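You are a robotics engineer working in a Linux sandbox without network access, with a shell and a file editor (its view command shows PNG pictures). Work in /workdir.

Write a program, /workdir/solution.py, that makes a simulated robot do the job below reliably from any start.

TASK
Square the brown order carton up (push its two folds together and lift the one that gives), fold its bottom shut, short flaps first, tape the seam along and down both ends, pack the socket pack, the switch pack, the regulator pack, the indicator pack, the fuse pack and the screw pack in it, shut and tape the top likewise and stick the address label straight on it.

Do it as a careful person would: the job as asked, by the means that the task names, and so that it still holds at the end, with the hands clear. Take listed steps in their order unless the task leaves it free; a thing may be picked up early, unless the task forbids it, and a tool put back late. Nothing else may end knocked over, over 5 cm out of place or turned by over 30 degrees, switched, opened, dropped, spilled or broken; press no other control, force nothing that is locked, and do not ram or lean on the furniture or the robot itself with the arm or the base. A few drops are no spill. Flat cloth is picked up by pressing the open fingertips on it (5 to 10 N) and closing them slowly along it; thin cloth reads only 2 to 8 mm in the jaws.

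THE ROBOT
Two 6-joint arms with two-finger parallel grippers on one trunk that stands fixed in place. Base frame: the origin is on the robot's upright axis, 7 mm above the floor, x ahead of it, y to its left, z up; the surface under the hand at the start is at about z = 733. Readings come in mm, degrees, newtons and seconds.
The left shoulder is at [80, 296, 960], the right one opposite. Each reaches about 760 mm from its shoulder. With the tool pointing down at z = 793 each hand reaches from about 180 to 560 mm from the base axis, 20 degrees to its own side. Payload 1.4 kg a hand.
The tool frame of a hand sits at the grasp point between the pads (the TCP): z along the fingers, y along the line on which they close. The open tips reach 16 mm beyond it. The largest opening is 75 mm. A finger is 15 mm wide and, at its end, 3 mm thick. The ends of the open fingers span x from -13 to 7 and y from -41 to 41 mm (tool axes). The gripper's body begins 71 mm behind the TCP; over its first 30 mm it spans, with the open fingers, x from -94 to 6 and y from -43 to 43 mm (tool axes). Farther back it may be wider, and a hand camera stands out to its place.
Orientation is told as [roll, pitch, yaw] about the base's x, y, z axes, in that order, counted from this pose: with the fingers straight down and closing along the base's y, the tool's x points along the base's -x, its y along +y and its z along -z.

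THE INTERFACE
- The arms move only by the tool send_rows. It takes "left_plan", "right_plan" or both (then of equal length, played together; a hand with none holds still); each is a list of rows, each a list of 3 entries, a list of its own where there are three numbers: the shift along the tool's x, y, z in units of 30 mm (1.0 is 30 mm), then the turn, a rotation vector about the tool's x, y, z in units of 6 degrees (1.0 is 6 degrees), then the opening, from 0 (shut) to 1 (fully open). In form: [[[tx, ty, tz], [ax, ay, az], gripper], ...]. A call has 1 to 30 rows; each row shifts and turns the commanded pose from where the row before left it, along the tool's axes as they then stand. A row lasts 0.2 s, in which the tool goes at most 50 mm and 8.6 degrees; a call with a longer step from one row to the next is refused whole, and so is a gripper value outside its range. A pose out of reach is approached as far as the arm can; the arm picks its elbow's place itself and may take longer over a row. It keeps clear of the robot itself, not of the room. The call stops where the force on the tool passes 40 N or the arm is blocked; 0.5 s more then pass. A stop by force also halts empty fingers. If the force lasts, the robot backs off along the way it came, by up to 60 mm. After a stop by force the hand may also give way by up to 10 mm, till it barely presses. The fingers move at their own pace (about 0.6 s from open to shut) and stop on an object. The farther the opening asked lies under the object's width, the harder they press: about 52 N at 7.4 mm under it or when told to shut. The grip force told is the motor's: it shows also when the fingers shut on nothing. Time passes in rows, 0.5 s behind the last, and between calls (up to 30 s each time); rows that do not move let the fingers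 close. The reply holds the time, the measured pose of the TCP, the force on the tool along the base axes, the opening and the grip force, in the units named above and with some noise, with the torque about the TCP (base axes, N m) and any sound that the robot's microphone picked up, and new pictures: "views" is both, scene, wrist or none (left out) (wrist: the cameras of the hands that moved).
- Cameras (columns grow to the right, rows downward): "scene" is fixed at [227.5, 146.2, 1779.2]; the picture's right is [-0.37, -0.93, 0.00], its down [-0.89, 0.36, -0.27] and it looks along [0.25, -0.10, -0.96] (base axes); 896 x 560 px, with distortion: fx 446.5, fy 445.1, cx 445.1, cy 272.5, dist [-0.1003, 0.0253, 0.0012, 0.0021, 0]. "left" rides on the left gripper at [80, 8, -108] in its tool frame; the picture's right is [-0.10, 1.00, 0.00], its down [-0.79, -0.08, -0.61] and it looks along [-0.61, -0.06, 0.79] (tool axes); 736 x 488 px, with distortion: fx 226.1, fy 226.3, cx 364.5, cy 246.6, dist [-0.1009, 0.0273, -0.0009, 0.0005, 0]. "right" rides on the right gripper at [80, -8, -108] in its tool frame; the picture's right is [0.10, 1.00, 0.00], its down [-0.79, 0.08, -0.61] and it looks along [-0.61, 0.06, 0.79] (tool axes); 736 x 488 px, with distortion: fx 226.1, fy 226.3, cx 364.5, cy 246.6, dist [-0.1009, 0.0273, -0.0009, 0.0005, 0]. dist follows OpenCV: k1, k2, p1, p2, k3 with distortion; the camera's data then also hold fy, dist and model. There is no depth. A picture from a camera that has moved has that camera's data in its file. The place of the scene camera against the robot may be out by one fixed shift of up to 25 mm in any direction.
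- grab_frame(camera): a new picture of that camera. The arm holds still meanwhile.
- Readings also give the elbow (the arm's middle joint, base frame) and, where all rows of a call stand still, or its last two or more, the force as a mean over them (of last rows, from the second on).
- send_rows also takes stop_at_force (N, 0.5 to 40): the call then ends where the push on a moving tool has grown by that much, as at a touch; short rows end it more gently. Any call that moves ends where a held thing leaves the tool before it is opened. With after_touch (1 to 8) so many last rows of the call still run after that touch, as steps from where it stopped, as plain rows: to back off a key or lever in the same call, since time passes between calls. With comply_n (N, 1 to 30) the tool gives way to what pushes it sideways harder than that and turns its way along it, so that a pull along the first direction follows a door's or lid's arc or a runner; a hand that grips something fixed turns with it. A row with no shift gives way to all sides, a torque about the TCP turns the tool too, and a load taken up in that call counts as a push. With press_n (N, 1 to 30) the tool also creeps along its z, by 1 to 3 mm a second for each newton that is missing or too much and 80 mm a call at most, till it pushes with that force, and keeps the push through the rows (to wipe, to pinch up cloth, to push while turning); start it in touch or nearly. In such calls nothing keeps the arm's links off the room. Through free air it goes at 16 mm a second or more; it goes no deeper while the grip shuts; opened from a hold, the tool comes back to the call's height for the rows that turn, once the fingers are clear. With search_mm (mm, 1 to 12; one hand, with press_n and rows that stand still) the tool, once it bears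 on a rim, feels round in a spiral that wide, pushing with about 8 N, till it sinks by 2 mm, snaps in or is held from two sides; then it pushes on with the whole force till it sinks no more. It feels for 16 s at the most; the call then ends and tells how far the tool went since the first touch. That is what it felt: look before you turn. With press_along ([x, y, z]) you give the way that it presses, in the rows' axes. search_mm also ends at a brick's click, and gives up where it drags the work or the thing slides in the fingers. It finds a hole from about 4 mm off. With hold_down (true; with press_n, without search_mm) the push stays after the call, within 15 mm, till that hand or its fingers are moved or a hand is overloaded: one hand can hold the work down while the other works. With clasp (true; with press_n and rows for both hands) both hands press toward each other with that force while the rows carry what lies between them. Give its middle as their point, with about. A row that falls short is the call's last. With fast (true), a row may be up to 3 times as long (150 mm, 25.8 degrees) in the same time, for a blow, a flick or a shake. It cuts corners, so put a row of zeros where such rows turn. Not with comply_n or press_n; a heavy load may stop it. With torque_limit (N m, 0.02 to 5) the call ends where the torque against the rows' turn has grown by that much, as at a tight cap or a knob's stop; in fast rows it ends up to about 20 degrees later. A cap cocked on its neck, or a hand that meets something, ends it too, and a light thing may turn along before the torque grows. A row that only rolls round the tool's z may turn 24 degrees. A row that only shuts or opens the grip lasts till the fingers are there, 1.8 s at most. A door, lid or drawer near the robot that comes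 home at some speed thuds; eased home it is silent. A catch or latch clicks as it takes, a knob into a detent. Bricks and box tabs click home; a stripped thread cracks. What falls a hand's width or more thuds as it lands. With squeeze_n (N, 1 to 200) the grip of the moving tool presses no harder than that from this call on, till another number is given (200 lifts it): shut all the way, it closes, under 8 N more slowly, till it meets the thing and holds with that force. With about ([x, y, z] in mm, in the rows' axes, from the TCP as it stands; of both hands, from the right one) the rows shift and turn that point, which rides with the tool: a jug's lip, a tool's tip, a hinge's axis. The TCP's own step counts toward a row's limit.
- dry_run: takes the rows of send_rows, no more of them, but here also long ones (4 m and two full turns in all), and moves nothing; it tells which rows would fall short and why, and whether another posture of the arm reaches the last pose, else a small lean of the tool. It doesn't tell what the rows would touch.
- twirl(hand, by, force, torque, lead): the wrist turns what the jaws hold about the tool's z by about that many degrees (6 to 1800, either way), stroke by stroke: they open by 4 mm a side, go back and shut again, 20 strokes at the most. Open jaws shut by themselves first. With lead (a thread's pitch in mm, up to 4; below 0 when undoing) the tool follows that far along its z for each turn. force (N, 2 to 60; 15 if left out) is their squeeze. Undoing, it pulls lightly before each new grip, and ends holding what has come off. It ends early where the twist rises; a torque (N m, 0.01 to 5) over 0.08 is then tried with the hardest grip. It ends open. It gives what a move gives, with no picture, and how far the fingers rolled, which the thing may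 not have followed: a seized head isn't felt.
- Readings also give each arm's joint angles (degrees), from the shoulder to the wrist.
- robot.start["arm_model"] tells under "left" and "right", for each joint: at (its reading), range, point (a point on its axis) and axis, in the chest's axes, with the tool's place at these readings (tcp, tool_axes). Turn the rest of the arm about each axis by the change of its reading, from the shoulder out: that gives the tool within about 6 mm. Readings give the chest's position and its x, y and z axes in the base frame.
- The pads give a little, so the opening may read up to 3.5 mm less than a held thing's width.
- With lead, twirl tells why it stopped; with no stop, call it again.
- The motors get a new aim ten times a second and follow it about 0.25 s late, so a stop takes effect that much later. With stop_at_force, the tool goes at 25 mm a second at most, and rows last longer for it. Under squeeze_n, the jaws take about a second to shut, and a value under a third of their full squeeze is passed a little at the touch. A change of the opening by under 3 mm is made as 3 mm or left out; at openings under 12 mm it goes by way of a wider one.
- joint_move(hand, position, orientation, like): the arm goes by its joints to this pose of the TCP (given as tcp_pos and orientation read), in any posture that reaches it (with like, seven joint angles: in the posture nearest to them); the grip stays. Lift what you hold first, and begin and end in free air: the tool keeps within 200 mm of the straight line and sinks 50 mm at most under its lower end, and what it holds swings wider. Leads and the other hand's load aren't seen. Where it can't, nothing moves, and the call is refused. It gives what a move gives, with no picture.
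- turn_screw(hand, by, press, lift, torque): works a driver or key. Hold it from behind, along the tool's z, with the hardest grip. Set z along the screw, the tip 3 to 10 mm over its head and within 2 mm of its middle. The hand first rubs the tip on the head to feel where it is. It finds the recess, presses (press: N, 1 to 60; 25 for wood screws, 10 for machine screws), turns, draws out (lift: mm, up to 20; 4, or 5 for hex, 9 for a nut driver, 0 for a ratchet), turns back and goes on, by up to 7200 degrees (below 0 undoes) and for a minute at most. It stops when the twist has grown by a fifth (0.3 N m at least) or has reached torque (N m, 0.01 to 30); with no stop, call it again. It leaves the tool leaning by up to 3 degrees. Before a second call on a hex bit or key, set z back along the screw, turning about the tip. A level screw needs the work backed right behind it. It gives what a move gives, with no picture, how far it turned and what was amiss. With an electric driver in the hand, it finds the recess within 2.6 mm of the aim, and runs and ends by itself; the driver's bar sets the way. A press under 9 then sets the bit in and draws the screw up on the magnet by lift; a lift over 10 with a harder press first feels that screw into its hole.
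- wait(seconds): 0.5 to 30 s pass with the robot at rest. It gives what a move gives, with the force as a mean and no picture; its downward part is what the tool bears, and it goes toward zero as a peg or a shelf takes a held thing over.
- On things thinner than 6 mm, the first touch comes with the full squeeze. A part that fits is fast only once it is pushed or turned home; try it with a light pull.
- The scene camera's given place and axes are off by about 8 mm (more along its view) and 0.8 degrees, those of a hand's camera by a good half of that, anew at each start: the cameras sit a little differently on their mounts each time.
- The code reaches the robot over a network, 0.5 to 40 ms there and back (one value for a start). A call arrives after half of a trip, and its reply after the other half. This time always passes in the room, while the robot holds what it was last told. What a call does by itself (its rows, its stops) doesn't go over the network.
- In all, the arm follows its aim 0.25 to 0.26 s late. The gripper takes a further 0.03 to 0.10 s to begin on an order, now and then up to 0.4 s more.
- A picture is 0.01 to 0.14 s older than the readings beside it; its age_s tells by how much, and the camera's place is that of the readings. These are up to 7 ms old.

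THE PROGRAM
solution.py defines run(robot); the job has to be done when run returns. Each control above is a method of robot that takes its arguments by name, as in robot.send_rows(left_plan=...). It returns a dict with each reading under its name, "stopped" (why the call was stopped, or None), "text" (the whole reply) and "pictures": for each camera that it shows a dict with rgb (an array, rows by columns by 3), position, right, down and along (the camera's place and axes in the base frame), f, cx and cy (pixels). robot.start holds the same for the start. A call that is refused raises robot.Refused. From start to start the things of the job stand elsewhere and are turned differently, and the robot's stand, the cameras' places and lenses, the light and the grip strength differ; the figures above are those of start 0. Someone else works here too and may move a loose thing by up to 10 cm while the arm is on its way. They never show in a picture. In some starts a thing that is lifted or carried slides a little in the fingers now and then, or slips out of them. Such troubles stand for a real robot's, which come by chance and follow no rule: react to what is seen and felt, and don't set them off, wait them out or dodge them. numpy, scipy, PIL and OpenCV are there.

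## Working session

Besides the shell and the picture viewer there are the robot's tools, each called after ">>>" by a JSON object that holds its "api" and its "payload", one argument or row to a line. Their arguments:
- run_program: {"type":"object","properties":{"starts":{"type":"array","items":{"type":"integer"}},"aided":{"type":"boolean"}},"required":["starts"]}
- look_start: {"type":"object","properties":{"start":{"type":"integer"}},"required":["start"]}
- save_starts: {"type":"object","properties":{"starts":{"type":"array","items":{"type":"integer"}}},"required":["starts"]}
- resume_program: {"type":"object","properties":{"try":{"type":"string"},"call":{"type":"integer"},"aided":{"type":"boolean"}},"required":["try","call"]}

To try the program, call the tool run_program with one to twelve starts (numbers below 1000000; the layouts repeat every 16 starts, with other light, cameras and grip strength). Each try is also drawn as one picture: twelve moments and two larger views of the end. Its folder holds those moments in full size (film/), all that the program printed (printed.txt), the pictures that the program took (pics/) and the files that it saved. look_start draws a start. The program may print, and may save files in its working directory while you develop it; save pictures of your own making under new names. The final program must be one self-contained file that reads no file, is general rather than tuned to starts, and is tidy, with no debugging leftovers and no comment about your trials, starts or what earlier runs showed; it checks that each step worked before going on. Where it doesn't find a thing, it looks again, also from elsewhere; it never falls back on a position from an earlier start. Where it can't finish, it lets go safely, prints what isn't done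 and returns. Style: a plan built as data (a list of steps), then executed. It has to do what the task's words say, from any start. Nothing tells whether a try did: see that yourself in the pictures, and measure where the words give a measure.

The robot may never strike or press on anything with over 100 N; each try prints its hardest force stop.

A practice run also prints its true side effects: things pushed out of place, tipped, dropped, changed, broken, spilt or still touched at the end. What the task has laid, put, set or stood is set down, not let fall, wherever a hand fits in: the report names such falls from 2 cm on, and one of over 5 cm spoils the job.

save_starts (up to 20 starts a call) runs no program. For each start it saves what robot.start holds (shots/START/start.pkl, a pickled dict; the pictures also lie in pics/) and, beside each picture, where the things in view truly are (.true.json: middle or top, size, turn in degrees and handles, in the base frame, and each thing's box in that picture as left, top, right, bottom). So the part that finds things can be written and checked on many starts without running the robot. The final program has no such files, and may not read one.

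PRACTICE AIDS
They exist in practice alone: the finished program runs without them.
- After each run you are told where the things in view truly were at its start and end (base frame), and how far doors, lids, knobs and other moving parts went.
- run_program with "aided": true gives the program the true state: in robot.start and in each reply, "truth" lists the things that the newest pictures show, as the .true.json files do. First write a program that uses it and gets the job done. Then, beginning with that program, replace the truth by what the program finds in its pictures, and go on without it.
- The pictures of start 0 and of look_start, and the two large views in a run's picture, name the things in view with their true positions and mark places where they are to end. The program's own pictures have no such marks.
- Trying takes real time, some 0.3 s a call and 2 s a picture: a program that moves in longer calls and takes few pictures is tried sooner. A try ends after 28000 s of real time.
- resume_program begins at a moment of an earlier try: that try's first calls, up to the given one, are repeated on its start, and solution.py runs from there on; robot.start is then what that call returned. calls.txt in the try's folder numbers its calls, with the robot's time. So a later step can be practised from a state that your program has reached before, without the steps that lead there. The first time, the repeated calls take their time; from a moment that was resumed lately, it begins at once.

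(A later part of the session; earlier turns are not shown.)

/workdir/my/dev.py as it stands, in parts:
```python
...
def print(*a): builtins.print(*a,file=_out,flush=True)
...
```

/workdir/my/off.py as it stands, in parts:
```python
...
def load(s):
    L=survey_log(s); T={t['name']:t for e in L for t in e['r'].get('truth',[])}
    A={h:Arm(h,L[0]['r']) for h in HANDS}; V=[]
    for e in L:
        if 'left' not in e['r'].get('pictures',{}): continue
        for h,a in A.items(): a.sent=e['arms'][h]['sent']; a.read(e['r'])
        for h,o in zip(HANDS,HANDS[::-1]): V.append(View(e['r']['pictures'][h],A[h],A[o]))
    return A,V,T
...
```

```bash
cd /workdir/my; for f in e25 e29 e30 e31 e32 off an24; do echo "### $f"; cat $f.py; done
```

```text
### e25
O,B=vec(430,-25,734),rot(EZ,46); V,U,_=B.T
Rg=rot(EY,-15)@rot(EZ,180)@DOWN; AT=Rg.T@vec(234-35,-31,8)
def GW(u,z,tau,fu=0,fz=0):
    X=-EZ*cs(tau)[0]-U*cs(tau)[1]; N=np.cross(EZ,U)
    return Way(O+u*U+(185+z)*EZ,np.column_stack([X,np.cross(N,X),N])@Rg,AT,None,fu*U+fz*EZ)
def rep(b,tag=''):
    a=b.arm['right']; T=b.robot.T; print(b.robot.n,tag,B.T@(a.point(AT)-O)-185*EZ,'F',B.T@b.reply['right_contact_force'],[T[k]['now'] for k in T if k.endswith(('front bottom flap','back bottom flap'))],T['brown order carton']['centre'] if 'brown order carton' in T else '')
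def G(H,yaw,rev,up=0,grip=None,gx=35):
    R=rot(EZ,yaw); return Way(H+R@vec(gx,0,-5)+up*EZ,R@rot(EY,-15*rev)@rot(EZ,180*rev)@DOWN,grip=grip)
def fetch(b):
    A=b.arm['right']
    H=vec(495,-304,763); w=G(H,2,0,gx=30)
    b.swing(right=w.but(vec(-10,0,70),R=rot(EY,-15)@w.R,grip=.8))
    b.move(20,right=w); b.jaws(right=0)
    A.load=(4.5,vec(-85,15,0)); H=vec(410,-390,763)
    b.move(15,right=[G(vec(460,-304,763),2,0,40,gx=30),G(H,58,0,40,gx=30)]); b.move(8,right=G(H,58,0,gx=30)); A.load=(0,NOTHING); b.jaws(2,right=0); b.jaws(right=.8)
    b.move(right=G(H,58,0,70,gx=30)); b.swing(right=G(H,58,1,70))
    b.move(15,right=G(H,58,1)); b.jaws(right=0); A.load=(4.5,vec(78,-15,20))
    b.move(15,right=G(H,58,1,100)); b.pic('right'); b.truth('gun'); b.show('up','right')
def main(b):
    global O,B,V,U,GUNIN
    def Y(y,z=160,off=0,f=0):
        return {h:Way(vec(425.5,-21.5,734)+vec(4.5,-3.5,0)*(y>30)+(81.75+off)*v+z*EZ,aim(k,15),TIP,0,-f*v) for h,k in zip(HANDS,(-95,50)) for v in [SIDE[h]*rot(EZ,y)@EX]}
    b.move(**Y(29,230,30)); b.move(**Y(29,160,20)); b.move(6,**Y(29)); b.move(**Y(29,f=3)); b.move(6,3,**Y(46,f=3)); b.move(**Y(46)); b.move(**Y(46,off=25)); b.move(**Y(46,260,off=35)); b.angles()
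    if 'Mock' not in str(b.robot.robot): O,B=box(b); V,U,_=B.T; O=O-3*U
    print(O,rotvec(B))
    Hd=lambda z,g,f,u=70:Way(O+u*U+(185+z)*EZ,aim(-44,35),(5,0,15),g,-f*EZ)
    b.swing(right=b.jway('right',[0,10,90,60,90,0])); b.move(left=Hd(85,1,0))
    b.move(6,left=[Hd(*k) for k in((35,1,0),(22,.8,4),(10,.7,8),(0,.65,13))]); b.angles()
    fetch(b); GUNIN=1
    b.swing(25,4,right=b.jway('right',[-30,10,90,10,60,0])); b.swing(25,4,right=GW(-200,0,-12)); b.move(15,right=[GW(-170,-50,-12),GW(-135,-50,-12)])
    def go(*ws):
        for w in ws: b.move(4,2,right=GW(*w)); rep(b,w)
    go((-126.5,-50,-12,1),(-126.5,-50,-12,2),(-126.5,-50,-12,3),(-126.5,-30,-12,3,1),(-126.5,-12,-12,2,1),(-126.5,-2,-12,1.5,0),(-124,5,-12,1,-1),(-120,11,-12,.5,-2),(-113,13,-12,.3,-4),(-100,13,-12,.3,-6),(-90,13,-12,.3,-6))
    go(*[(-90+i*10,13,-12+i*5,.3,-6) for i in range(1,7)])
    L=b.arm['left']; Hs=lambda z,f=0,u=40:Way(O+u*U+60*V+(187+z)*EZ,aim(-102,30),(5,0,15),0,-f*EZ)
    b.move(10,left=[L.goal.but(force=NOTHING),L.goal.but(25*EZ+20*U,force=NOTHING,grip=0)]); rep(b,'left off'); b.pic('left')
    b.move(10,left=[Hs(25,0,70),Hs(15),Hs(0),Hs(0,12)]); rep(b,'left side')
    go((0,13,28,.3,-6),(40,13,42,.3,-6),(80,13,52,.3,-6),(105,13,55,.3,-4),(113,13,55,0,-2),(122,9,56,-.3,-1),(126.5,0,57,-1,-.5),(126.5,-15,58,-2,-.5),(126.5,-35,58,-3,-.5),(126.5,-50,58,-3,-.5))
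    b.pic(); b.pic('left')
    go((126.5,-50,52,-2),(126.5,-50,46,-2),(126.5,-50,40,-2),(130,-50,40),(145,-50,40),(165,-40,40)); b.pic(); b.pic('left')
### e29
O,B=vec(431,-26,734),rot(EZ,46.5); V,U,_=B.T
Rg=rot(EY,-15)@rot(EZ,180)@DOWN; AT=Rg.T@vec(234-35,-31,1)
def GW(u,z,tau,fu=0,fz=0,v=0):
    X=-EZ*cs(tau)[0]-U*cs(tau)[1]; N=np.cross(EZ,U)
    return Way(O+u*U+(185+z)*EZ+v*V,np.column_stack([X,np.cross(N,X),N])@Rg,AT,None,fu*U+fz*EZ)
def regun(b):
    global AT
    if 'Mock' in str(b.robot.robot): return
    b.pic('right'); a=b.arm['right']; d=Rg@a.R.T@(vec(*b.robot.T['red tape gun']['centre'])-a.p); print('gun centre in hand',d)
    AT=Rg.T@(d+vec(141,-50.5,-7))
GUNIN=1
def main(b):
    at=lambda:B.T@(b.arm['right'].point(AT)-O)-185*EZ
    def rep(tag):
        T=b.robot.T; print(b.robot.n,np.array(tag[:3]).round().astype(int),at(),[T[k]['now'] for k in T if k.endswith(('front bottom flap','back bottom flap'))],T['brown order carton']['centre'] if 'brown order carton' in T else '')
    L=b.arm['left']; mock='Mock' in str(b.robot.robot)
    def go(*ws):
        for w in ws: b.move(5,2,right=GW(*w)); rep(w)
    def roll(ws):
        v=0
        for u,z,t,fu,fz in ws:
            a=at()
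            if not mock:
                v=float(np.clip(v-.5*a[0],-10,10))
                if abs(fu)>abs(fz): u=float(np.clip(a[1],u-8,u+8))
                else: z=float(np.clip(a[2],z-10,z+10))
            go((u,z,t,fu,fz,v))
            if not mock and np.abs(at()-(0,u,z)).max()>25: raise Halt()
    H=lambda u,z,g,f:Way(O+u*U+(187+z)*EZ,aim(46.5-90,37),(5,0,15),g,-f*EZ)
    b.pic(); b.angles(); b.move(8,left=[H(65,0,.65,8),H(65,22,.8,4),H(65,35,1,0),H(65,85,1,0)]); b.angles()
    for w in((85,1,0),(35,1,0),(22,.8,4),(10,.7,8),(0,.65,14)): b.move(8,left=H(20,*w)); b.angles(); b.show('h','left')
    if not mock: O[:]=box(b)[0]+(vec(431,-26,0)-vec(375,-80,0)-76.75*V); print(O)
    b.swing(25,4,right=b.jway('right',[-30,10,90,10,60,0])); b.swing(25,4,right=GW(-200,0,5)); regun(b); b.pic()
    b.move(10,right=GW(-140,-45,12))
    go((-126.5,-45,12,1)); roll([(-126.5,z,12,4.5,0) for z in (-45,-35,-25,-15,-10)]); go((-126.5,-10,12,0),(-129,8,12),(-118,19,12),(-96,18,12),(-96,13,12,0,-1))
    roll([(u,13,12+(u+96)*.05,0,-5) for u in range(-96,-20,6)]); b.pic('left'); b.pic()
    Hs=lambda z,f=0,u=40:Way(O+u*U+60*V+(187+z)*EZ,aim(-102,30),(5,0,15),0,-f*EZ)
    b.move(10,left=[L.goal.but(force=NOTHING),L.goal.but(25*EZ+50*U,force=NOTHING,grip=0)])
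    b.move(10,left=[Hs(25,0,70),Hs(15),Hs(0),Hs(0,12)])
    roll([(u,13,16+(u+20)*.21,0,-5) for u in range(-15,100,6)]); go((100,13,42),(118,20,42),(132,8,42),(132,-14,42),(126.5,-14,42,-1)); roll([(126.5,z,42,-4.5,0) for z in range(-14,-60,-6)])
    b.pic(); b.pic('left')
    go((126.5,-56,42),(129,-56,36),(134,-56,30),(140,-56,25),(150,-56,20),(166,-40,20),(166,0,20),(166,40,20),(120,60,15)); b.pic(); b.pic('left')
    b.move(right=GW(-150,80,0),left=[Hs(0),Hs(30)]); b.move(left=Way(O+180*U+60*V+230*EZ,aim(-60,20))); b.swing(left=Way(O+190*U+210*EZ,aim(-45,40)),right=b.jway('right',[-30,10,90,10,60,0])); b.pic('left'); b.pic()
### e30
def main(b):
    b.setcal(10); A=b.arm['right']
    C=vec(525,-463,809.5); D=vec(*cs(-35),0); E=C-57*D
    def lab(tag):
        b.show(tag,'right')
        for t in b.robot.last.get('truth',[]):
            if 'label' in t['name']: print('    ',{k:v for k,v in t.items() if k not in('box','name')},A.R.T@(vec(*t['centre'])-A.p))
    R=aim(-35,20,90)
    W=lambda d,z,g=None,R=R:Way(E+d*D+z*EZ,R,TIP,g)
    b.swing(right=W(-50,60,.4),left=b.jway('left',[-20,10,90,80,90,0])); b.pic('right')
    b.move(10,right=W(-25,0)); b.pic('right'); lab('before')
    b.move(5,right=W(17,0)); b.pic('right'); lab('at')
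    b.jaws(right=0); b.pic('right'); lab('shut')
    for d,z in((17,5),(15,15),(10,25),(0,35),(-15,50),(-30,70),(-30,110)): b.move(4,right=W(d,z)); lab((d,z))
    b.pic('right'); b.pic()
    D2=vec(*cs(45),0); E2=vec(440,-120,746)
    W2=lambda d,z,g=None,p=30:Way(E2+d*D2+z*EZ,aim(45,p,90),TIP,g)
    b.swing(right=W2(0,130),left=Way(vec(420,20,800),aim(-50,45),TIP,1)); b.pic('right'); lab('over'); b.pic('left')
    for z in(90,70,55,40,25,15,8): b.move(5,right=W2(0,z)); lab(z)
    b.pic('left'); b.pic('right'); b.robot.abort=False
    b.jaws(right=.15); lab('open')
    for d in(-10,-25,-50): b.move(4,right=W2(d,8-d*.3)); lab(d)
    b.pic('right'); b.pic('left'); b.move(right=W2(-60,120)); b.pic(); lab('end')
### e31
def main(b):
    A=b.arm['right']; b.robot.abort=False
    def lab(tag):
        print(b.robot.n,tag,b.reply['right_contact_force'],[(t['centre'],t['yaw'],t['tilt'],t['foot_top_z']) for t in b.robot.last.get('truth',[]) if t['name'] in('address label','brown order carton')])
    D2=vec(*cs(45),0); E2=vec(440,-120,746); S=vec(4,-5,0)
    W2=lambda d,z,g=None,p=30:Way(E2+d*D2+z*EZ,aim(45,p,90),TIP,g)
    P=lambda d,z,f=0:Way(E2+S+d*D2+z*EZ,aim(-60,50),(5,0,15),0,-f*EZ)
    b.pic('right'); lab('start')
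    b.move(15,left=P(70,30)); b.move(6,left=[P(70,1),P(70,1,5)]); lab('pressed'); b.move(6,left=[P(70,1),P(70,15),P(45,15),P(45,1),P(45,1,8)]); lab('pressed'); b.pic('right'); b.pic('left')
    b.jaws(right=.15); lab('open')
    for d in(-5,-10,-15,-20,-30,-40,-60): b.move(4,right=W2(d,8)); lab(d); b.show('','right')
    b.pic('right'); b.pic('left'); b.move(right=W2(-90,40))
    for d in(25,5,-10,88):
        b.move(6,left=[b.arm['left'].goal.but(force=NOTHING),b.arm['left'].goal.but(20*EZ,force=NOTHING),P(d,20),P(d,1),P(d,1,5)]); lab(d)
    b.move(left=[P(88,1),P(88,60)]); b.pic('right'); b.pic('left'); lab('end')
### e32
SURVEY=[[0, 5, 64, 47, 90, -76], [44, -15, 137, 49, 116, -108], [23, 30, 87, 55, 52, -107], [-23, 9, 137, -21, 48, -63], [-34, -12, 142, -5, 22, -67], [-19, 40, 78, 67, 26, -78], [21, 30, 83, 39, 51, 13], [-23, 27, 110, 73, 64, 33], [4, 36, 91, 79, 55, 77], [4, 30, 101, -8, 24, 91], [12, 14, 147, -34, 43, 58], [52, -16, 136, 17, 110, 49], [-10, 0, 90, 60, 90, 0]]
def main(b):
    for q in SURVEY:
        b.play({h:(lambda p:p+p[-1:])(b.arm[h].swing(b.arm[h].goal,b.jway(h,q),36,6.5)) for h in HANDS},views='wrist')
    b.swing(**{h:b.jway(h,[-40,-35,110,70,90,0]) for h in HANDS}); b.pic()
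### off
"""offline loader"""
import pickle,glob,sys,time
for f in sorted(glob.glob('/workdir/src/*.py')): exec(compile(open(f).read(),f,'exec'))
np.set_printoptions(precision=1,suppress=True,linewidth=220)
from cam import stack
def survey_log(s): return pickle.load(open(glob.glob(f'/workdir/runs/{"059" if s<8 else "060"}_start{s}/log.pkl')[0],'rb'))
def load(s):
    L=survey_log(s); T={t['name']:t for e in L for t in e['r'].get('truth',[])}
    A={h:Arm(h,L[0]['r']) for h in HANDS}; V=[]
    for e in L:
        if 'left' not in e['r'].get('pictures',{}): continue
        for h,a in A.items(): a.sent=e['arms'][h]['sent']; a.read(e['r'])
        for h,o in zip(HANDS,HANDS[::-1]): V.append(View(e['r']['pictures'][h],A[h],A[o]))
    return A,V,T
def img(v,k=110): return v.rgb.copy()
def tpose(T,name):
    if name=='carton': t=T['brown order carton']; return vec(*t['centre'][:2],t['yaw']+90)
    if name=='tape gun': t=T['red tape gun']; return vec(*(t['centre']-rot(EZ,t['yaw'])@vec(93,18.5,0))[:2],t['yaw'])
    if name=='label': t=T['address label']; return vec(*t['centre'][:2],t['yaw']+90)
    t=T[name]; return vec(*t['centre'][:2],t['yaw'])
def gauge(W,T):
    A=np.array([tpose(T,t.name)[:2] for t in W.packs+[W.carton]]); B=np.array([t.x[:2] for t in W.packs+[W.carton]])
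    return solve(lambda g:((A-(450,100))@rot(EZ,g[2])[:2,:2].T+(450,100)+g[:2]-B).ravel(),vec(*np.median(B-A,0),0),vec(30,30,2),3,6)[0]
def gpose(T,name,g): p=tpose(T,name); return vec(*(rot(EZ,g[2])[:2,:2]@(p[:2]-(450,100))+(450,100)+g[:2]),p[2]+g[2])
def errs(W,T):
    g=gauge(W,T); E=np.array([t.x[:3]-gpose(T,t.name,g) for t in W.things]); E[3:,2]=wrap(E[3:,2],180); E[:,2]=wrap(E[:,2])
    return vec(*g,W.level-T['socket pack']['foot_top_z'][0]),E
def loadcal(s):
    A,V,T=load(s); W=World(A); W.learn_colours(V); W.level,X,tr,W.board.x,W.edge=pickle.load(open(f'/tmp/cal{s}.pkl','rb'))
    for t,x in zip(W.things,X): t.x=x
    for a,x in zip(A.values(),tr): a.trim=x
    return W,V,T
def draw(v,W,things=None,k=2,rad=3):
    i=cv2.resize(img(v),None,fx=k,fy=k,interpolation=cv2.INTER_CUBIC); eye=v.pose()[0]
    for t in things or W.things:
        for c,sd in t.parts():
            C=sd.reshape(-1,3)
            for a,b in outline(sd,eye):
                P=(v.project(np.linspace(C[a],C[b],8))+.5)*k-.5; P=P[abs(P).max(1)<3000]
                if len(P)>1: cv2.polylines(i,[(P*16).astype(np.int32)],False,(0,255,255),1,cv2.LINE_AA,4)
        if rad:
            for r in edges(v,t,W.things,rad)[0][2]: cv2.circle(i,tuple(((r[:2]/r[2]*v.focus+v.middle+.5)*k).astype(int).tolist()),1,(255,0,255),-1)
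    return i
### an24
from off import *
BODY=faces(prism(rectangle(-100,125,-405,405),600,870))
def Q(h,w,load=0):
    q=ik(h,w.p,w.R); q=q-vec(0,*TRIM[6:10],0)*gravity(h,q); return q,q+(joint_torques(h,q,w.force,w.at)+joint_torques(h,q,EZ*load,vec(78,-15,20)))/STIFFNESS*1.1
def sl(h,w,load=0):
    return min(min(((q-Q_LOW)*(1,1,.4,1,1,1)).min(),(Q_MAX-q).min()) for q in Q(h,w,load))
B=lambda h,w,g=0:balls(h,ik(h,w.p,w.R),g)
GB=np.array([(-45,0,0,18),(-10,0,0,18),(108,5,0,35),(148,5,0,35),(108,45,0,35),(148,45,0,35),(190,-15,-15,18),(234,-32,-15,16),(234,-32,15,16)],float)
def tape(O,yaw,top,tilt=15,gx=35):
    V,U=heading(yaw),heading(yaw+90); Rg=rot(EY,-tilt)@rot(EZ,180)@DOWN; AT=Rg.T@vec(233-gx,-33,5)
    def GW(u,z,t,fu=0,fz=0):
        X=-EZ*cs(t)[0]-U*cs(t)[1]; G=np.array([X,cross(-V,X),-V]).T; w=Way(O+u*U+(top+z)*EZ,G@Rg,AT,None,fu*U+fz*EZ)
        return w,np.vstack([B('right',w,20),np.column_stack([w.point+(GB[:,:3]-(233,-33,0))@G.T,GB[:,3]])])
    first=[GW(*k) for k in((-145,-45,12),(-126,-45,12,4.5),(-126,-10,12,4.5),(-118,19,12),(-96,13,12,0,-5),(-24,13,15,0,-5))]
    second=[GW(*k) for k in((-24,13,15,0,-5),(10,13,24,0,-5),(40,13,32,0,-5),(75,13,42,0,-5),(104,13,50,0,-5),(132,15,56),(126,-10,56,-4.5),(126,-48,56,-4.5),(130,-48,40),(150,-40,40))]
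    return first,second
if __name__=='__main__':
  R=[]
  for x0,y0,yaw in itertools.product((410,430,450,470),(-80,-55,-30,0,30,60),(25,32,39,46,53,60)):
    row=[]
    for top in(185,113):
        O=vec(x0,y0,741); V,U=heading(yaw),heading(yaw+90); f,s=tape(O,yaw,top)
        js=min(sl('right',w,4.5) for w,_ in f+s); FB,SB=np.vstack([b for _,b in f]),np.vstack([b for _,b in s])
        bd=min(room(np.delete(b,range(25,30),0),[BODY]) for _,b in f+s); tb=(FB[:,2]-FB[:,3]).min()-741
        h=Way(O+20*U+(top+2)*EZ,aim(yaw-90,37),PAD,None,-14*EZ); hb=B('left',h,49)
        best=max((min(sl('left',w),apart(B('left',w),SB)/2),u,az,p,r) for u in(0,40,70) for az in(-125,-110,-95,-80) for p,r in((30,0),(45,0),(35,90),(35,-90)) for w in[Way(O+u*U+60*V+(top+2)*EZ,aim(az,p,r),PAD,None,-12*EZ)])
        row.append(vec(js,bd,tb,sl('left',h),apart(hb,FB),*best))
    R.append((min(min(r[0],r[3],r[5],r[1]/3) for r in row),x0,y0,yaw,*[r.round().astype(int) for r in row]))
  for y in(-80,-55,-30,0,30,60):
    for r in sorted([r for r in R if r[2]==y],key=lambda r:-r[0])[:4]: print(round(r[0]),*r[1:])
```

View /workdir/start0/pics/000_scene.png

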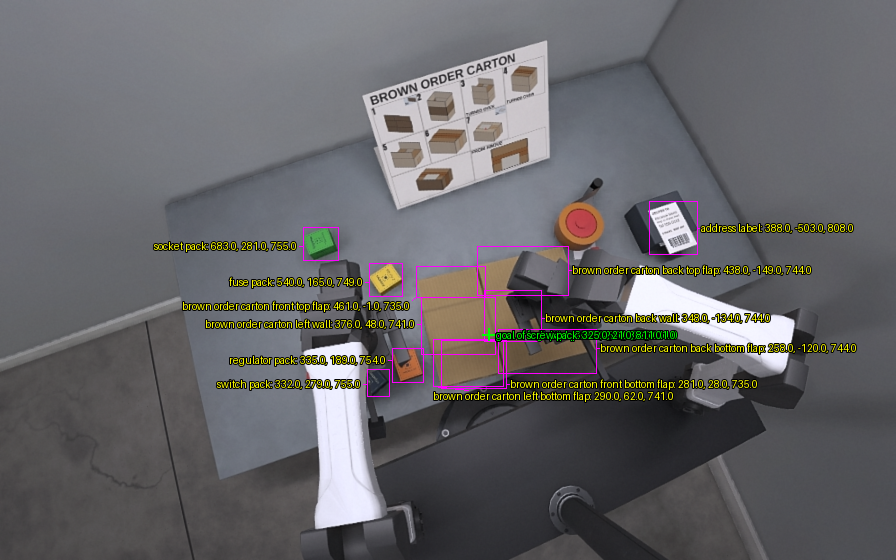

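View /workdir/my/board.png

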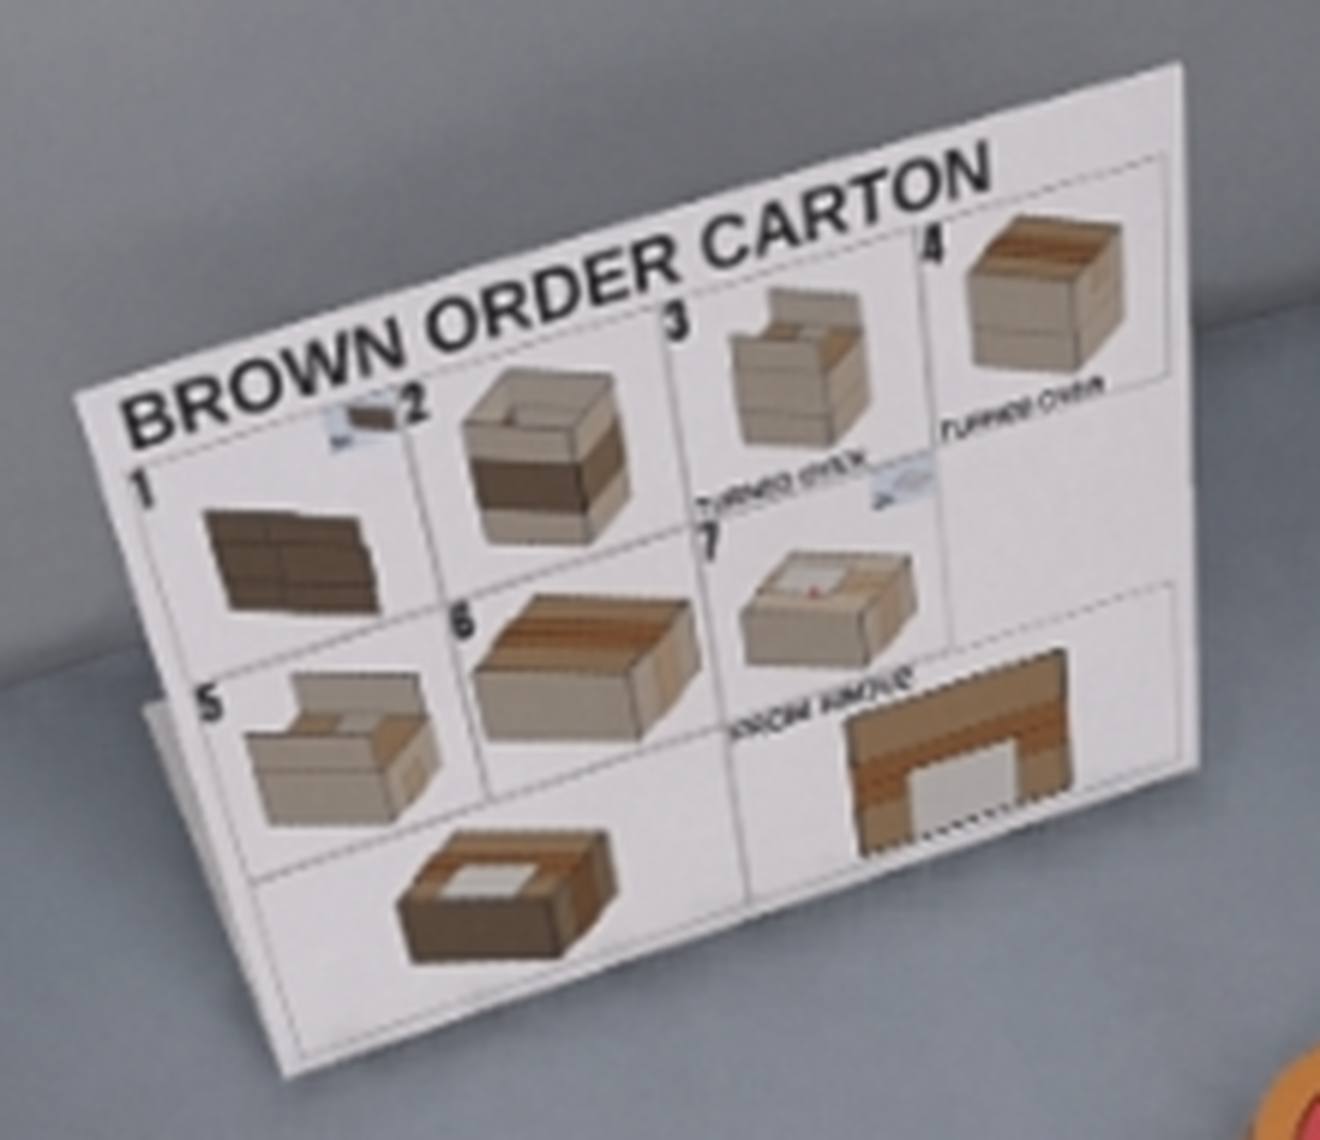

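View /workdir/my/ortho16.png

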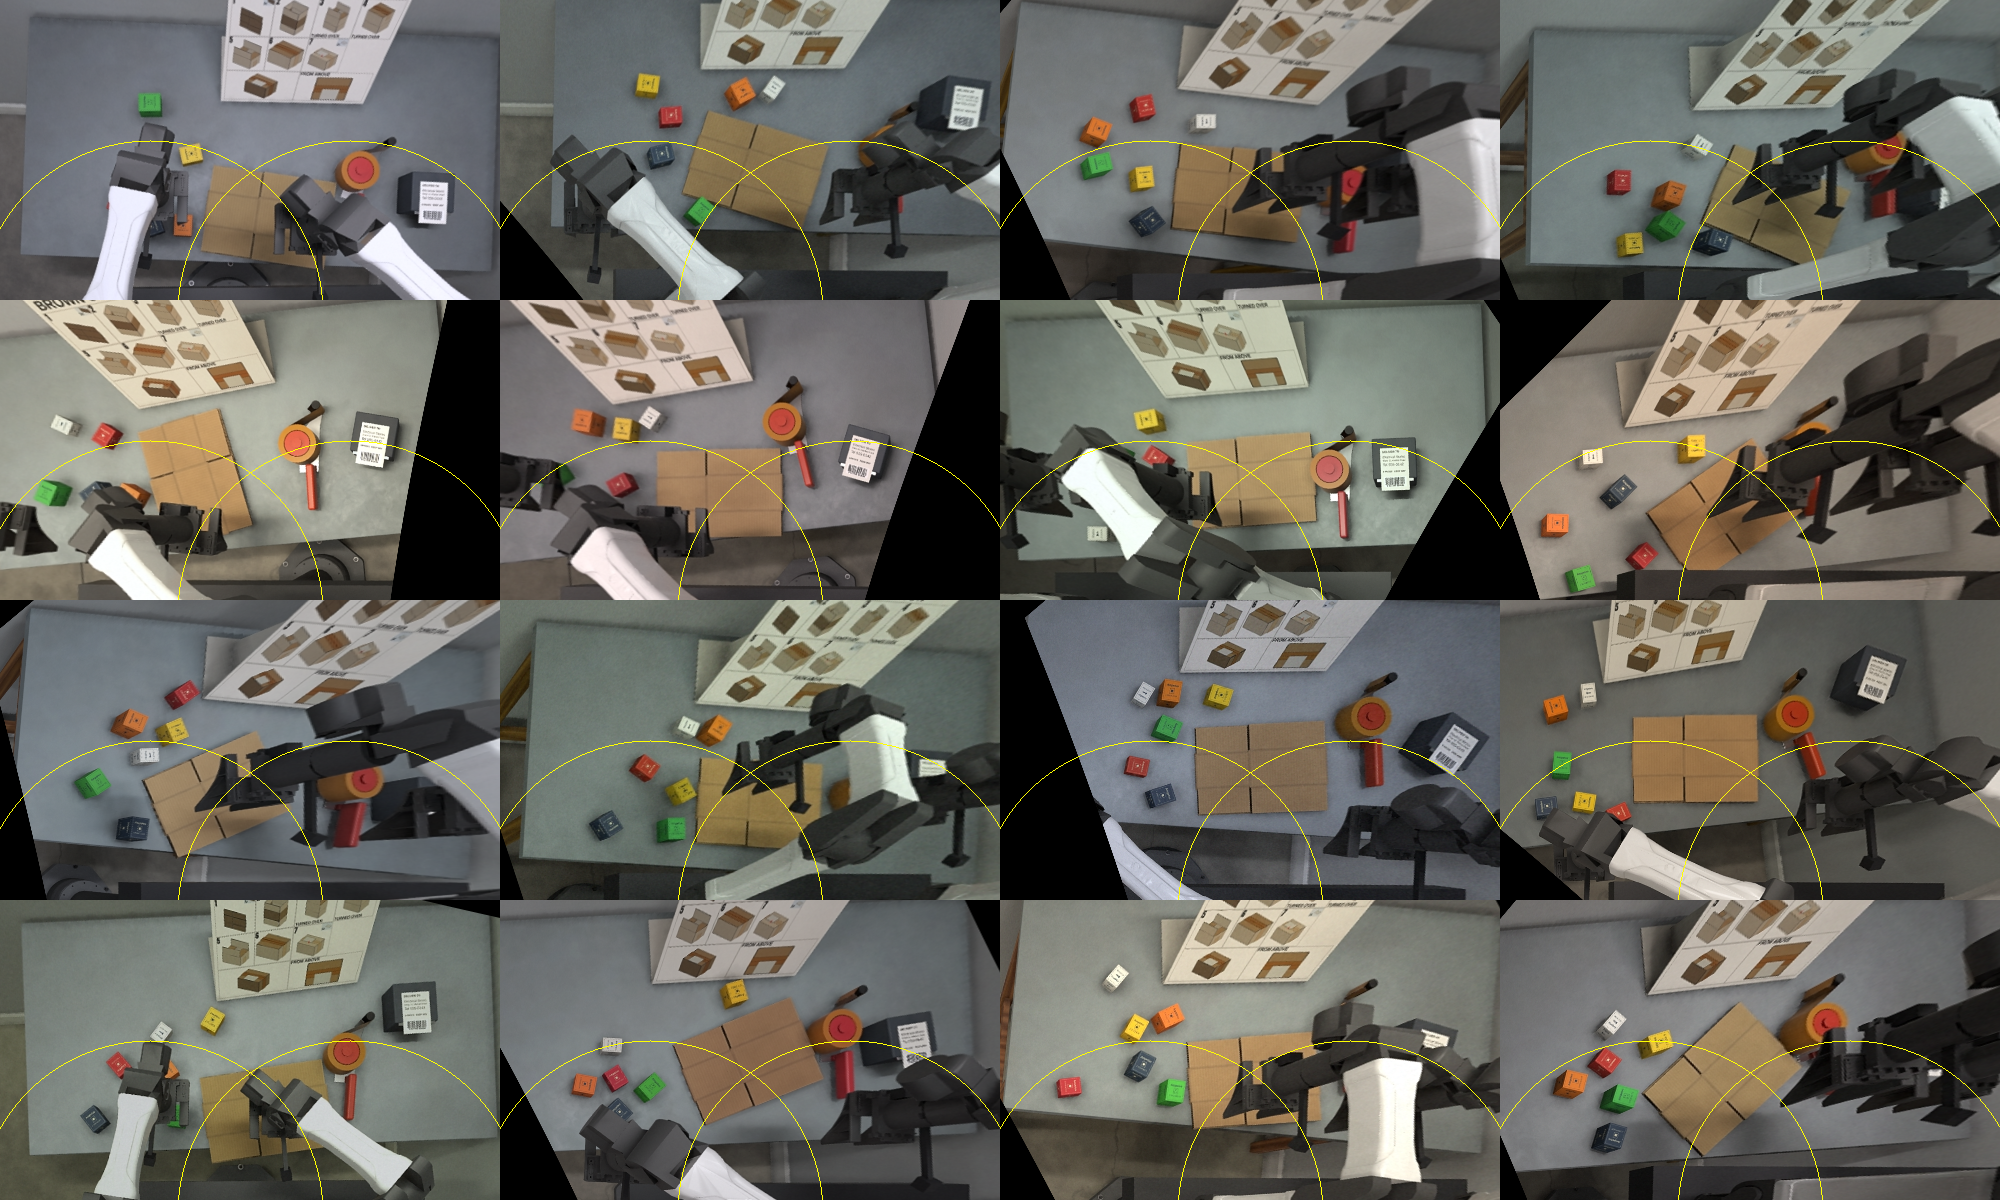

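```bash
cd /workdir; ls /tmp/cal*.pkl | wc -l; ls runs | tail -20 | tr '\n' ' '; python3 - <<'E'
import json,glob
T=json.load(open(glob.glob('/workdir/shots/10/pics/*scene.true.json')[0]))
T=T if isinstance(T,list) else T.get('things',T)
for t in T: print({k:v for k,v in t.items() if k!='box'})
E
grep -l "drag" my/e*.py; cat my/e3.py | head -40
```

```text
16
055_start10 056_start10 057_start10 058_start10 059_start0 059_start1 059_start2 059_start3 059_start4 059_start5 059_start6 059_start7 060_start10 060_start11 060_start12 060_start13 060_start14 060_start15 060_start8 060_start9 {'name': 'brown order carton', 'centre': [489.0, 69.0, 736.0], 'size': [220.0, 106.0, 4.0], 'yaw': -88.0, 'tilt': 0, 'foot_top_z': [734.0, 738.0]}
{'name': 'socket pack', 'centre': [602.0, 272.0, 756.0], 'size': [50.0, 62.0, 44.0], 'yaw': 158.0, 'tilt': 0, 'foot_top_z': [734.0, 778.0]}
{'name': 'brown order carton inside', 'top': [442.0, 67.0, 813.0], 'size': [208.0, 138.0], 'yaw': -88.0}
{'name': 'switch pack', 'centre': [410.0, 289.0, 756.0], 'size': [50.0, 62.0, 44.0], 'yaw': -162.0, 'tilt': 0, 'foot_top_z': [734.0, 778.0]}
{'name': 'regulator pack', 'centre': [705.0, 265.0, 755.0], 'size': [50.0, 60.0, 42.0], 'yaw': -99.0, 'tilt': 0, 'foot_top_z': [734.0, 776.0]}
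{'name': 'indicator pack', 'centre': [496.0, 355.0, 748.0], 'size': [48.0, 60.0, 28.0], 'yaw': 168.0, 'tilt': 0, 'foot_top_z': [734.0, 762.0]}
{'name': 'fuse pack', 'centre': [696.0, 123.0, 750.0], 'size': [48.0, 60.0, 32.0], 'yaw': -18.0, 'tilt': 0, 'foot_top_z': [734.0, 766.0]}
{'name': 'screw pack', 'centre': [704.0, 338.0, 749.0], 'size': [40.0, 55.0, 30.0], 'yaw': 59.0, 'tilt': 0, 'foot_top_z': [734.0, 764.0]}
{'name': 'address label', 'centre': [525.0, -463.0, 810.0], 'size': [76.0, 114.0, 0.0], 'yaw': -125.0, 'tilt': 0, 'foot_top_z': [809.0, 810.0]}
{'name': 'brown order carton back bottom flap', 'centre': [404.0, -84.0, 745.0], 'handles': [[375.0, -121.0, 745.0]], 'moves': 'turns', 'axis': [0.04, -1.0, 0.0], 'pivot': [442.0, -83.0, 745.0], 'now': 0.0, 'shut_open': [90.0, 0.0]}
{'name': 'brown order carton front bottom flap', 'centre': [397.0, 65.0, 736.0], 'handles': [[366.0, 100.0, 736.0]], 'moves': 'turns', 'axis': [-0.04, 1.0, 0.0], 'pivot': [436.0, 67.0, 736.0], 'now': 0.0, 'shut_open': [90.0, 0.0]}
{'name': 'brown order carton right bottom flap', 'centre': [409.0, -119.0, 739.0], 'handles': [[378.0, -96.0, 738.0]], 'moves': 'turns', 'axis': [-0.04, 1.0, -0.03], 'pivot': [447.0, -118.0, 739.0], 'now': -0.0, 'shut_open': [90.0, 0.0]}
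{'name': 'brown order carton left bottom flap', 'centre': [400.0, 101.0, 743.0], 'handles': [[371.0, 76.0, 744.0]], 'moves': 'turns', 'axis': [0.04, -1.0, 0.03], 'pivot': [438.0, 102.0, 743.0], 'now': 0.0, 'shut_open': [90.0, 0.0]}
{'name': 'brown order carton back wall', 'centre': [495.0, -81.0, 745.0], 'moves': 'turns', 'axis': [-1.0, -0.04, 0.0], 'pivot': [499.0, -190.0, 743.0], 'now': 178.0, 'shut_open': [90.0, 0.0]}
{'name': 'brown order carton left wall', 'centre': [487.0, 104.0, 743.0], 'moves': 'turns', 'axis': [-1.0, -0.04, 0.0], 'pivot': [490.0, 29.0, 744.0], 'now': 2.0, 'shut_open': [90.0, 0.0]}
{'name': 'brown order carton back top flap', 'centre': [586.0, -77.0, 745.0], 'handles': [[616.0, -76.0, 745.0]], 'moves': 'turns', 'axis': [-0.04, 1.0, 0.0], 'pivot': [548.0, -78.0, 745.0], 'now': 0.0, 'shut_open': [90.0, 0.0]}
def main(b):
    b.setcal(10)
    b.go(joint=True,left=fk('left',[0,0,90,60,90,0]),right=fk('right',[0,10,90,60,90,0]))
    b.pic('right')
    g=b.T['red tape gun']; print(g)
    H=np.array(g['handles'][0]); R=rot(EZ,g['yaw'])@DOWN
    b.to(joint=True,left=view('left',[640,100,1060],[860,80,930])); b.pic('left')
    b.to(joint=True,left=view('left',[400,150,1000],[390,-150,1000]))
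    for gr in (1,0):
      for z,x in [([0,0,-1],[-1,0,0]),([0,0,-1],[0,-1,0]),([.5,1,-.3],[0,0,-1])]:
        z=unit(z); b.to(joint=True,right=(vec(360,-150,1000)+z*50,tool(z,x),gr)); b.show('g','right'); b.pic('left','grip')
    b.to(joint=True,right=view('right',[690,-300,950],[700,-300,760])+(1,)); b.pic('right','gun')
    b.to(joint=True,right=view('right',[580,-300,1000],[580,-300,760])); b.pic('right','gun')
    b.to(joint=True,right=(H+[0,0,90],R,1))
    b.to(v=20,right=(H+[30,0,-5],R,.8)); b.show('at','right')
    b.jaws(right=0); b.show('shut','right'); b.pic('right'); b.truth('gun')
    b.to(v=20,right=(H+[0,0,80],rot(EY,-15)@R)); b.show('up','right'); b.truth('gun')
    b.to(v=20,right=([330,-230,960],R))
    for p,z,x in [([400,-100,1000],[.5,1,0],[-1,0,0]),([400,-100,1000],[.6,1,0],[-1,0,1]),([380,-150,950],[0,0,-1],[-1,0,0]),([420,-230,930],[0,0,-1],[-.3,-1,0])]:
        P=solve('right',lambda p1,R1:np.r_[p1-p,rotvec(R1@tool(z,x).T)*3])[0]
        b.to(joint=True,v=25,w=6,right=P); b.show('g','right')
        p,R=b.at('right'); N=p-R[:,0]*170
        b.to(joint=True,left=view('left',N+[-40,210,20],N))
        b.pic('left','gun'); b.truth('gun')
        b.to(joint=True,left=view('left',[400,250,1000],[390,-150,1000]))
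```

```bash
cd /workdir/runs; cat */out.txt | grep '>>' | sed -E 's/[0-9]+(\.[0-9]+)?/N/g' | cut -c1-260 | sort | uniq -c | sort -rn | head -24; for d in 015* 016* 017* 018* 019*; do grep -qE '^(9|12) [0-9]' $d/out.txt && echo $d $(grep -E '^(9|12|15|18|21|24|27) [0-9]' $d/out.txt | tr '\n' '|'); done; head -c 600 057_start10/calls.txt; tail -3 057_start10/calls.txt | cut -c1-200
```

```text
     51   >> N ['stops so far: N']
     30   >> N ['heard: rip']
      5   >> N ['right hand out of reach, approached as far as the arm can: row N (row N: joint N at its end (N is at the shoulder); short by N mm and N degrees)', 'stops so far: N']
      5   >> N ['heard: snap']
      4   >> N ['right hand out of reach, approached as far as the arm can: row N (row N: joint N at its end (N is at the shoulder); short by N mm and N degrees)']
      3   >> N ['the left upper arm leant on something, up to N N']
      3   >> N ['stops so far: N', 'stopped in row N (left hand): the arm was blocked (hand on something outside); the commanded pose is now the measured one']
      3   >> N ['left hand out of reach, approached as far as the arm can: row N (row N: joint N at its end (N is at the shoulder); short by N mm and N degrees)']
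      3   >> N ['heard: rip, rip']
      2   >> N ['stopped in row N (left hand): the force on the tool passed its limit at N N (the readings are from after the stop); the commanded pose is now the measured one']
      2   >> N ['right hand out of reach, approached as far as the arm can: row N (row N: the arm would meet the other arm; short by N mm and N degrees)']
      1   >> N ['stopped in row N (right hand): the held thing left the tool; the commanded pose is now the measured one']
      1   >> N ['stopped in row N (right hand): the force on the tool passed its limit at N N (the readings are from after the stop); the commanded pose is now the measured one']
      1   >> N ['left hand out of reach, approached as far as the arm can: row N (row N: joint N at its end (N is at the shoulder); short by N mm and N degrees)', 'stops so far: N']
      1   >> N ['heard: thud', 'stopped in row N (right hand): the held thing left the tool; the commanded pose is now the measured one']
      1   >> N ['heard: snap, rip']
      1   >> N ['every row is in reach']
      1   >> N ["left hand out of reach, approached as far as the arm can: row N (row N: the arm would meet the robot's body; short by N mm and N degrees)"]
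015_start10 9 371.7 2.0|12 371.5 2.0|15 371.8 2.0|18 371.4 2.0|21 371.6 2.0|24 371.5 2.0|27 371.8 2.0|
016_start10 9 292.0 2.0|12 261.7 2.0|15 234.0 2.0|18 207.6 2.0|21 183.4 2.0|24 158.3 2.0|27 138.3 2.0|
016_start2 9 298.0 2.0|12 268.9 2.0|15 242.6 2.0|18 220.0 2.0|21 197.2 2.0|24 178.7 2.0|27 160.0 2.0|
017_start10 9 370.2 2.0|12 369.8 2.0|15 369.6 2.0|18 361.3 26.099999999999994|
017_start2 9 308.4 2.0|
018_start10 9 369.8 2.0|12 369.9 2.0|15 370.1 3.5999999999999943|18 362.4 24.69999999999999|
1 4.8 s send_rows
2 4.8 s grab_frame
3 6.8 s send_rows
4 6.8 s grab_frame
5 9.1 s send_rows
6 9.1 s grab_frame
7 10.6 s send_rows
8 10.6 s grab_frame
9 11.7 s send_rows
10 12.8 s send_rows
11 13.9 s send_rows
12 15.2 s send_rows
13 17.0 s send_rows
14 18.9 s send_rows
15 21.6 s send_rows
16 21.6 s grab_frame
17 21.6 s grab_frame
18 25.2 s send_rows
19 25.2 s grab_frame
20 25.2 s grab_frame
21 27.4 s send_rows
22 28.7 s send_rows
23 29.8 s send_rows
24 30.9 s send_rows
25 32.1 s send_rows
26 33.0 s send_rows
27 33.9 s send_rows
28 33.9 s grab_frame
29 33.9 s grab_frame
30 35.5 s send_rows
31 3635 39.8 s grab_frame
36 41.2 s send_rows
37 41.2 s grab_frame
```

```bash
cd /workdir/runs; cut -c1-220 017_start2/out.txt; cut -c1-220 018_start10/out.txt | head -20; ls 017_start2/film | tr '\n' ' '; ls -d 01[0-9]*  | tr '\n' ' '; cat ../my/mont.py; python3 ../my/mont.py ../my/m.png 3 600 $(ls 017_start2/film/* | tail -6)
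```

```text
4 down l [438.8 247.3 755.3] err [-0.4  0.3  3.3] [-0.2 -0.2 -0.2] F [-2.5  1.2  7.1] q [ -7  50  93  39  53 -13] g 0.0
4 down r [ 399.7 -125.1  784.8] err [ 8.8 21.9 30.8] [ 6.  -2.2  1.1] F [-2.1  1.  12.4] q [ 13  32 114  20  68  24] g 19.8
5 touch l [439.5 244.2 755.9] err [ 2.1 12.   3.9] [ 1. -0.  1.] F [1.9 4.5 4.9] q [ -7  48  94  38  54 -10] g 0.0
5 touch r [ 406.  -116.1  770.9] err [12.9 13.  16.9] [ 3.5 -2.8  0.8] F [-2.1  1.5  5.7] q [ 15  35 112  18  71  26] g 20.1
   A 8 lw=2 [([423.0, 115.0, 752.0], -98.0, 0)]
9 308.4 2.0
5 push l [482.1 182.2 739.1] err [-2.7 -5.7  3.1] [-1.   0.3 -0.5] F [-0.1  4.9  2.4] q [ 1 54 88 28 54  8] g 0.0
5 push r [ 497.8 -186.7  746.2] err [-0.4  6.2  5.2] [ 1.5 -0.1  0.1] F [ 2.2 -5.2  2.5] q [ 4 60 70 47 68  2] g 19.1
   A 7 lw=2 [([488.0, 73.0, 752.0], -88.0, 8)]
9 369.8 2.0
12 369.9 2.0
15 370.1 3.5999999999999943
18 362.4 24.69999999999999
   A 12 lw=28 [([489.0, 72.0, 737.0], -88.0, 0)]
   A 13 lw=49 [([489.0, 74.0, 736.0], -87.0, 0)]
   A 14 lw=58 [([488.0, 71.0, 737.0], -87.0, 0)]
   A 15 lw=75 [([491.0, 47.0, 737.0], -87.0, 0)]
   A 16 lw=95 [([492.0, 13.0, 739.0], -88.0, 2)]
16 95 l [485.8 124.7 742.5] err [-1.4  4.7 -5.5] [ 1.5 -0.1  0.3] F [-3.6  2.4  0.1] q [ 9 53 88 23 58 18] g 0.0
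16 95 r [495.8 -90.7 892.6] err [1.2 2.1 7.1] [ 0.8 -0.9 -0.1] F [ 0.7 -1.4  1.8] q [ 7 43 81 35 42 18] g 19.6
   A 18 lw=87 [([499.0, 12.0, 739.0], -86.0, 1)]
   A 19 lw=87 [([500.0, 13.0, 739.0], -85.0, 2)]
   A 20 lw=45 [([524.0, 38.0, 831.0], -97.0, 49)]
   A 21 lw=45 [([525.0, 39.0, 831.0], -98.0, 49)]
   A 23 lw=45 rw=45 [([531.0, 54.0, 825.0], -104.0, 45)]
23 clasp l [475.1 102.9 841.9] err [-12.2 -14.6   1.4] [-0.7  0.2 -3.2] F [-0.4  0.3  1.4] q [  4  48 131 -67  41  93] g 60.1
00_0s.png 01_0s.png 02_3s.png 03_3s.png 04_3s.png 05_9s.png 06_9s.png 07_10s.png 08_10s.png 09_10s.png 10_13s.png 11_13s.png 010_start10 011_start10 012_start10 013_start10 013_start2 013_start5 014_start10 015_start10 016_start10 016_start2 017_start10 017_start2 018_start10 019_start10 import sys,glob
from PIL import Image, ImageDraw
import os
# usage: mont.py out cols width [crop=l,t,r,b] files...
out,cols,w=sys.argv[1],int(sys.argv[2]),int(sys.argv[3]); fs=sys.argv[4:]
crop=None
if fs[0].startswith('crop='): crop=tuple(int(x) for x in fs[0][5:].split(',')); fs=fs[1:]
ims=[Image.open(f).convert('RGB') for f in fs]
if crop: ims=[i.crop(crop) for i in ims]
h=max(int(w*i.height/i.width) for i in ims)
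W=Image.new('RGB',(cols*w,((len(ims)+cols-1)//cols)*h))
for k,(i,f) in enumerate(zip(ims,fs)):
    i=i.resize((w,int(w*i.height/i.width)),Image.LANCZOS); ImageDraw.Draw(i).text((3,3),f.replace('runs/','').replace('pics/',''),fill=(255,255,0))
    W.paste(i,((k%cols)*w,(k//cols)*h))
W.save(out)
```

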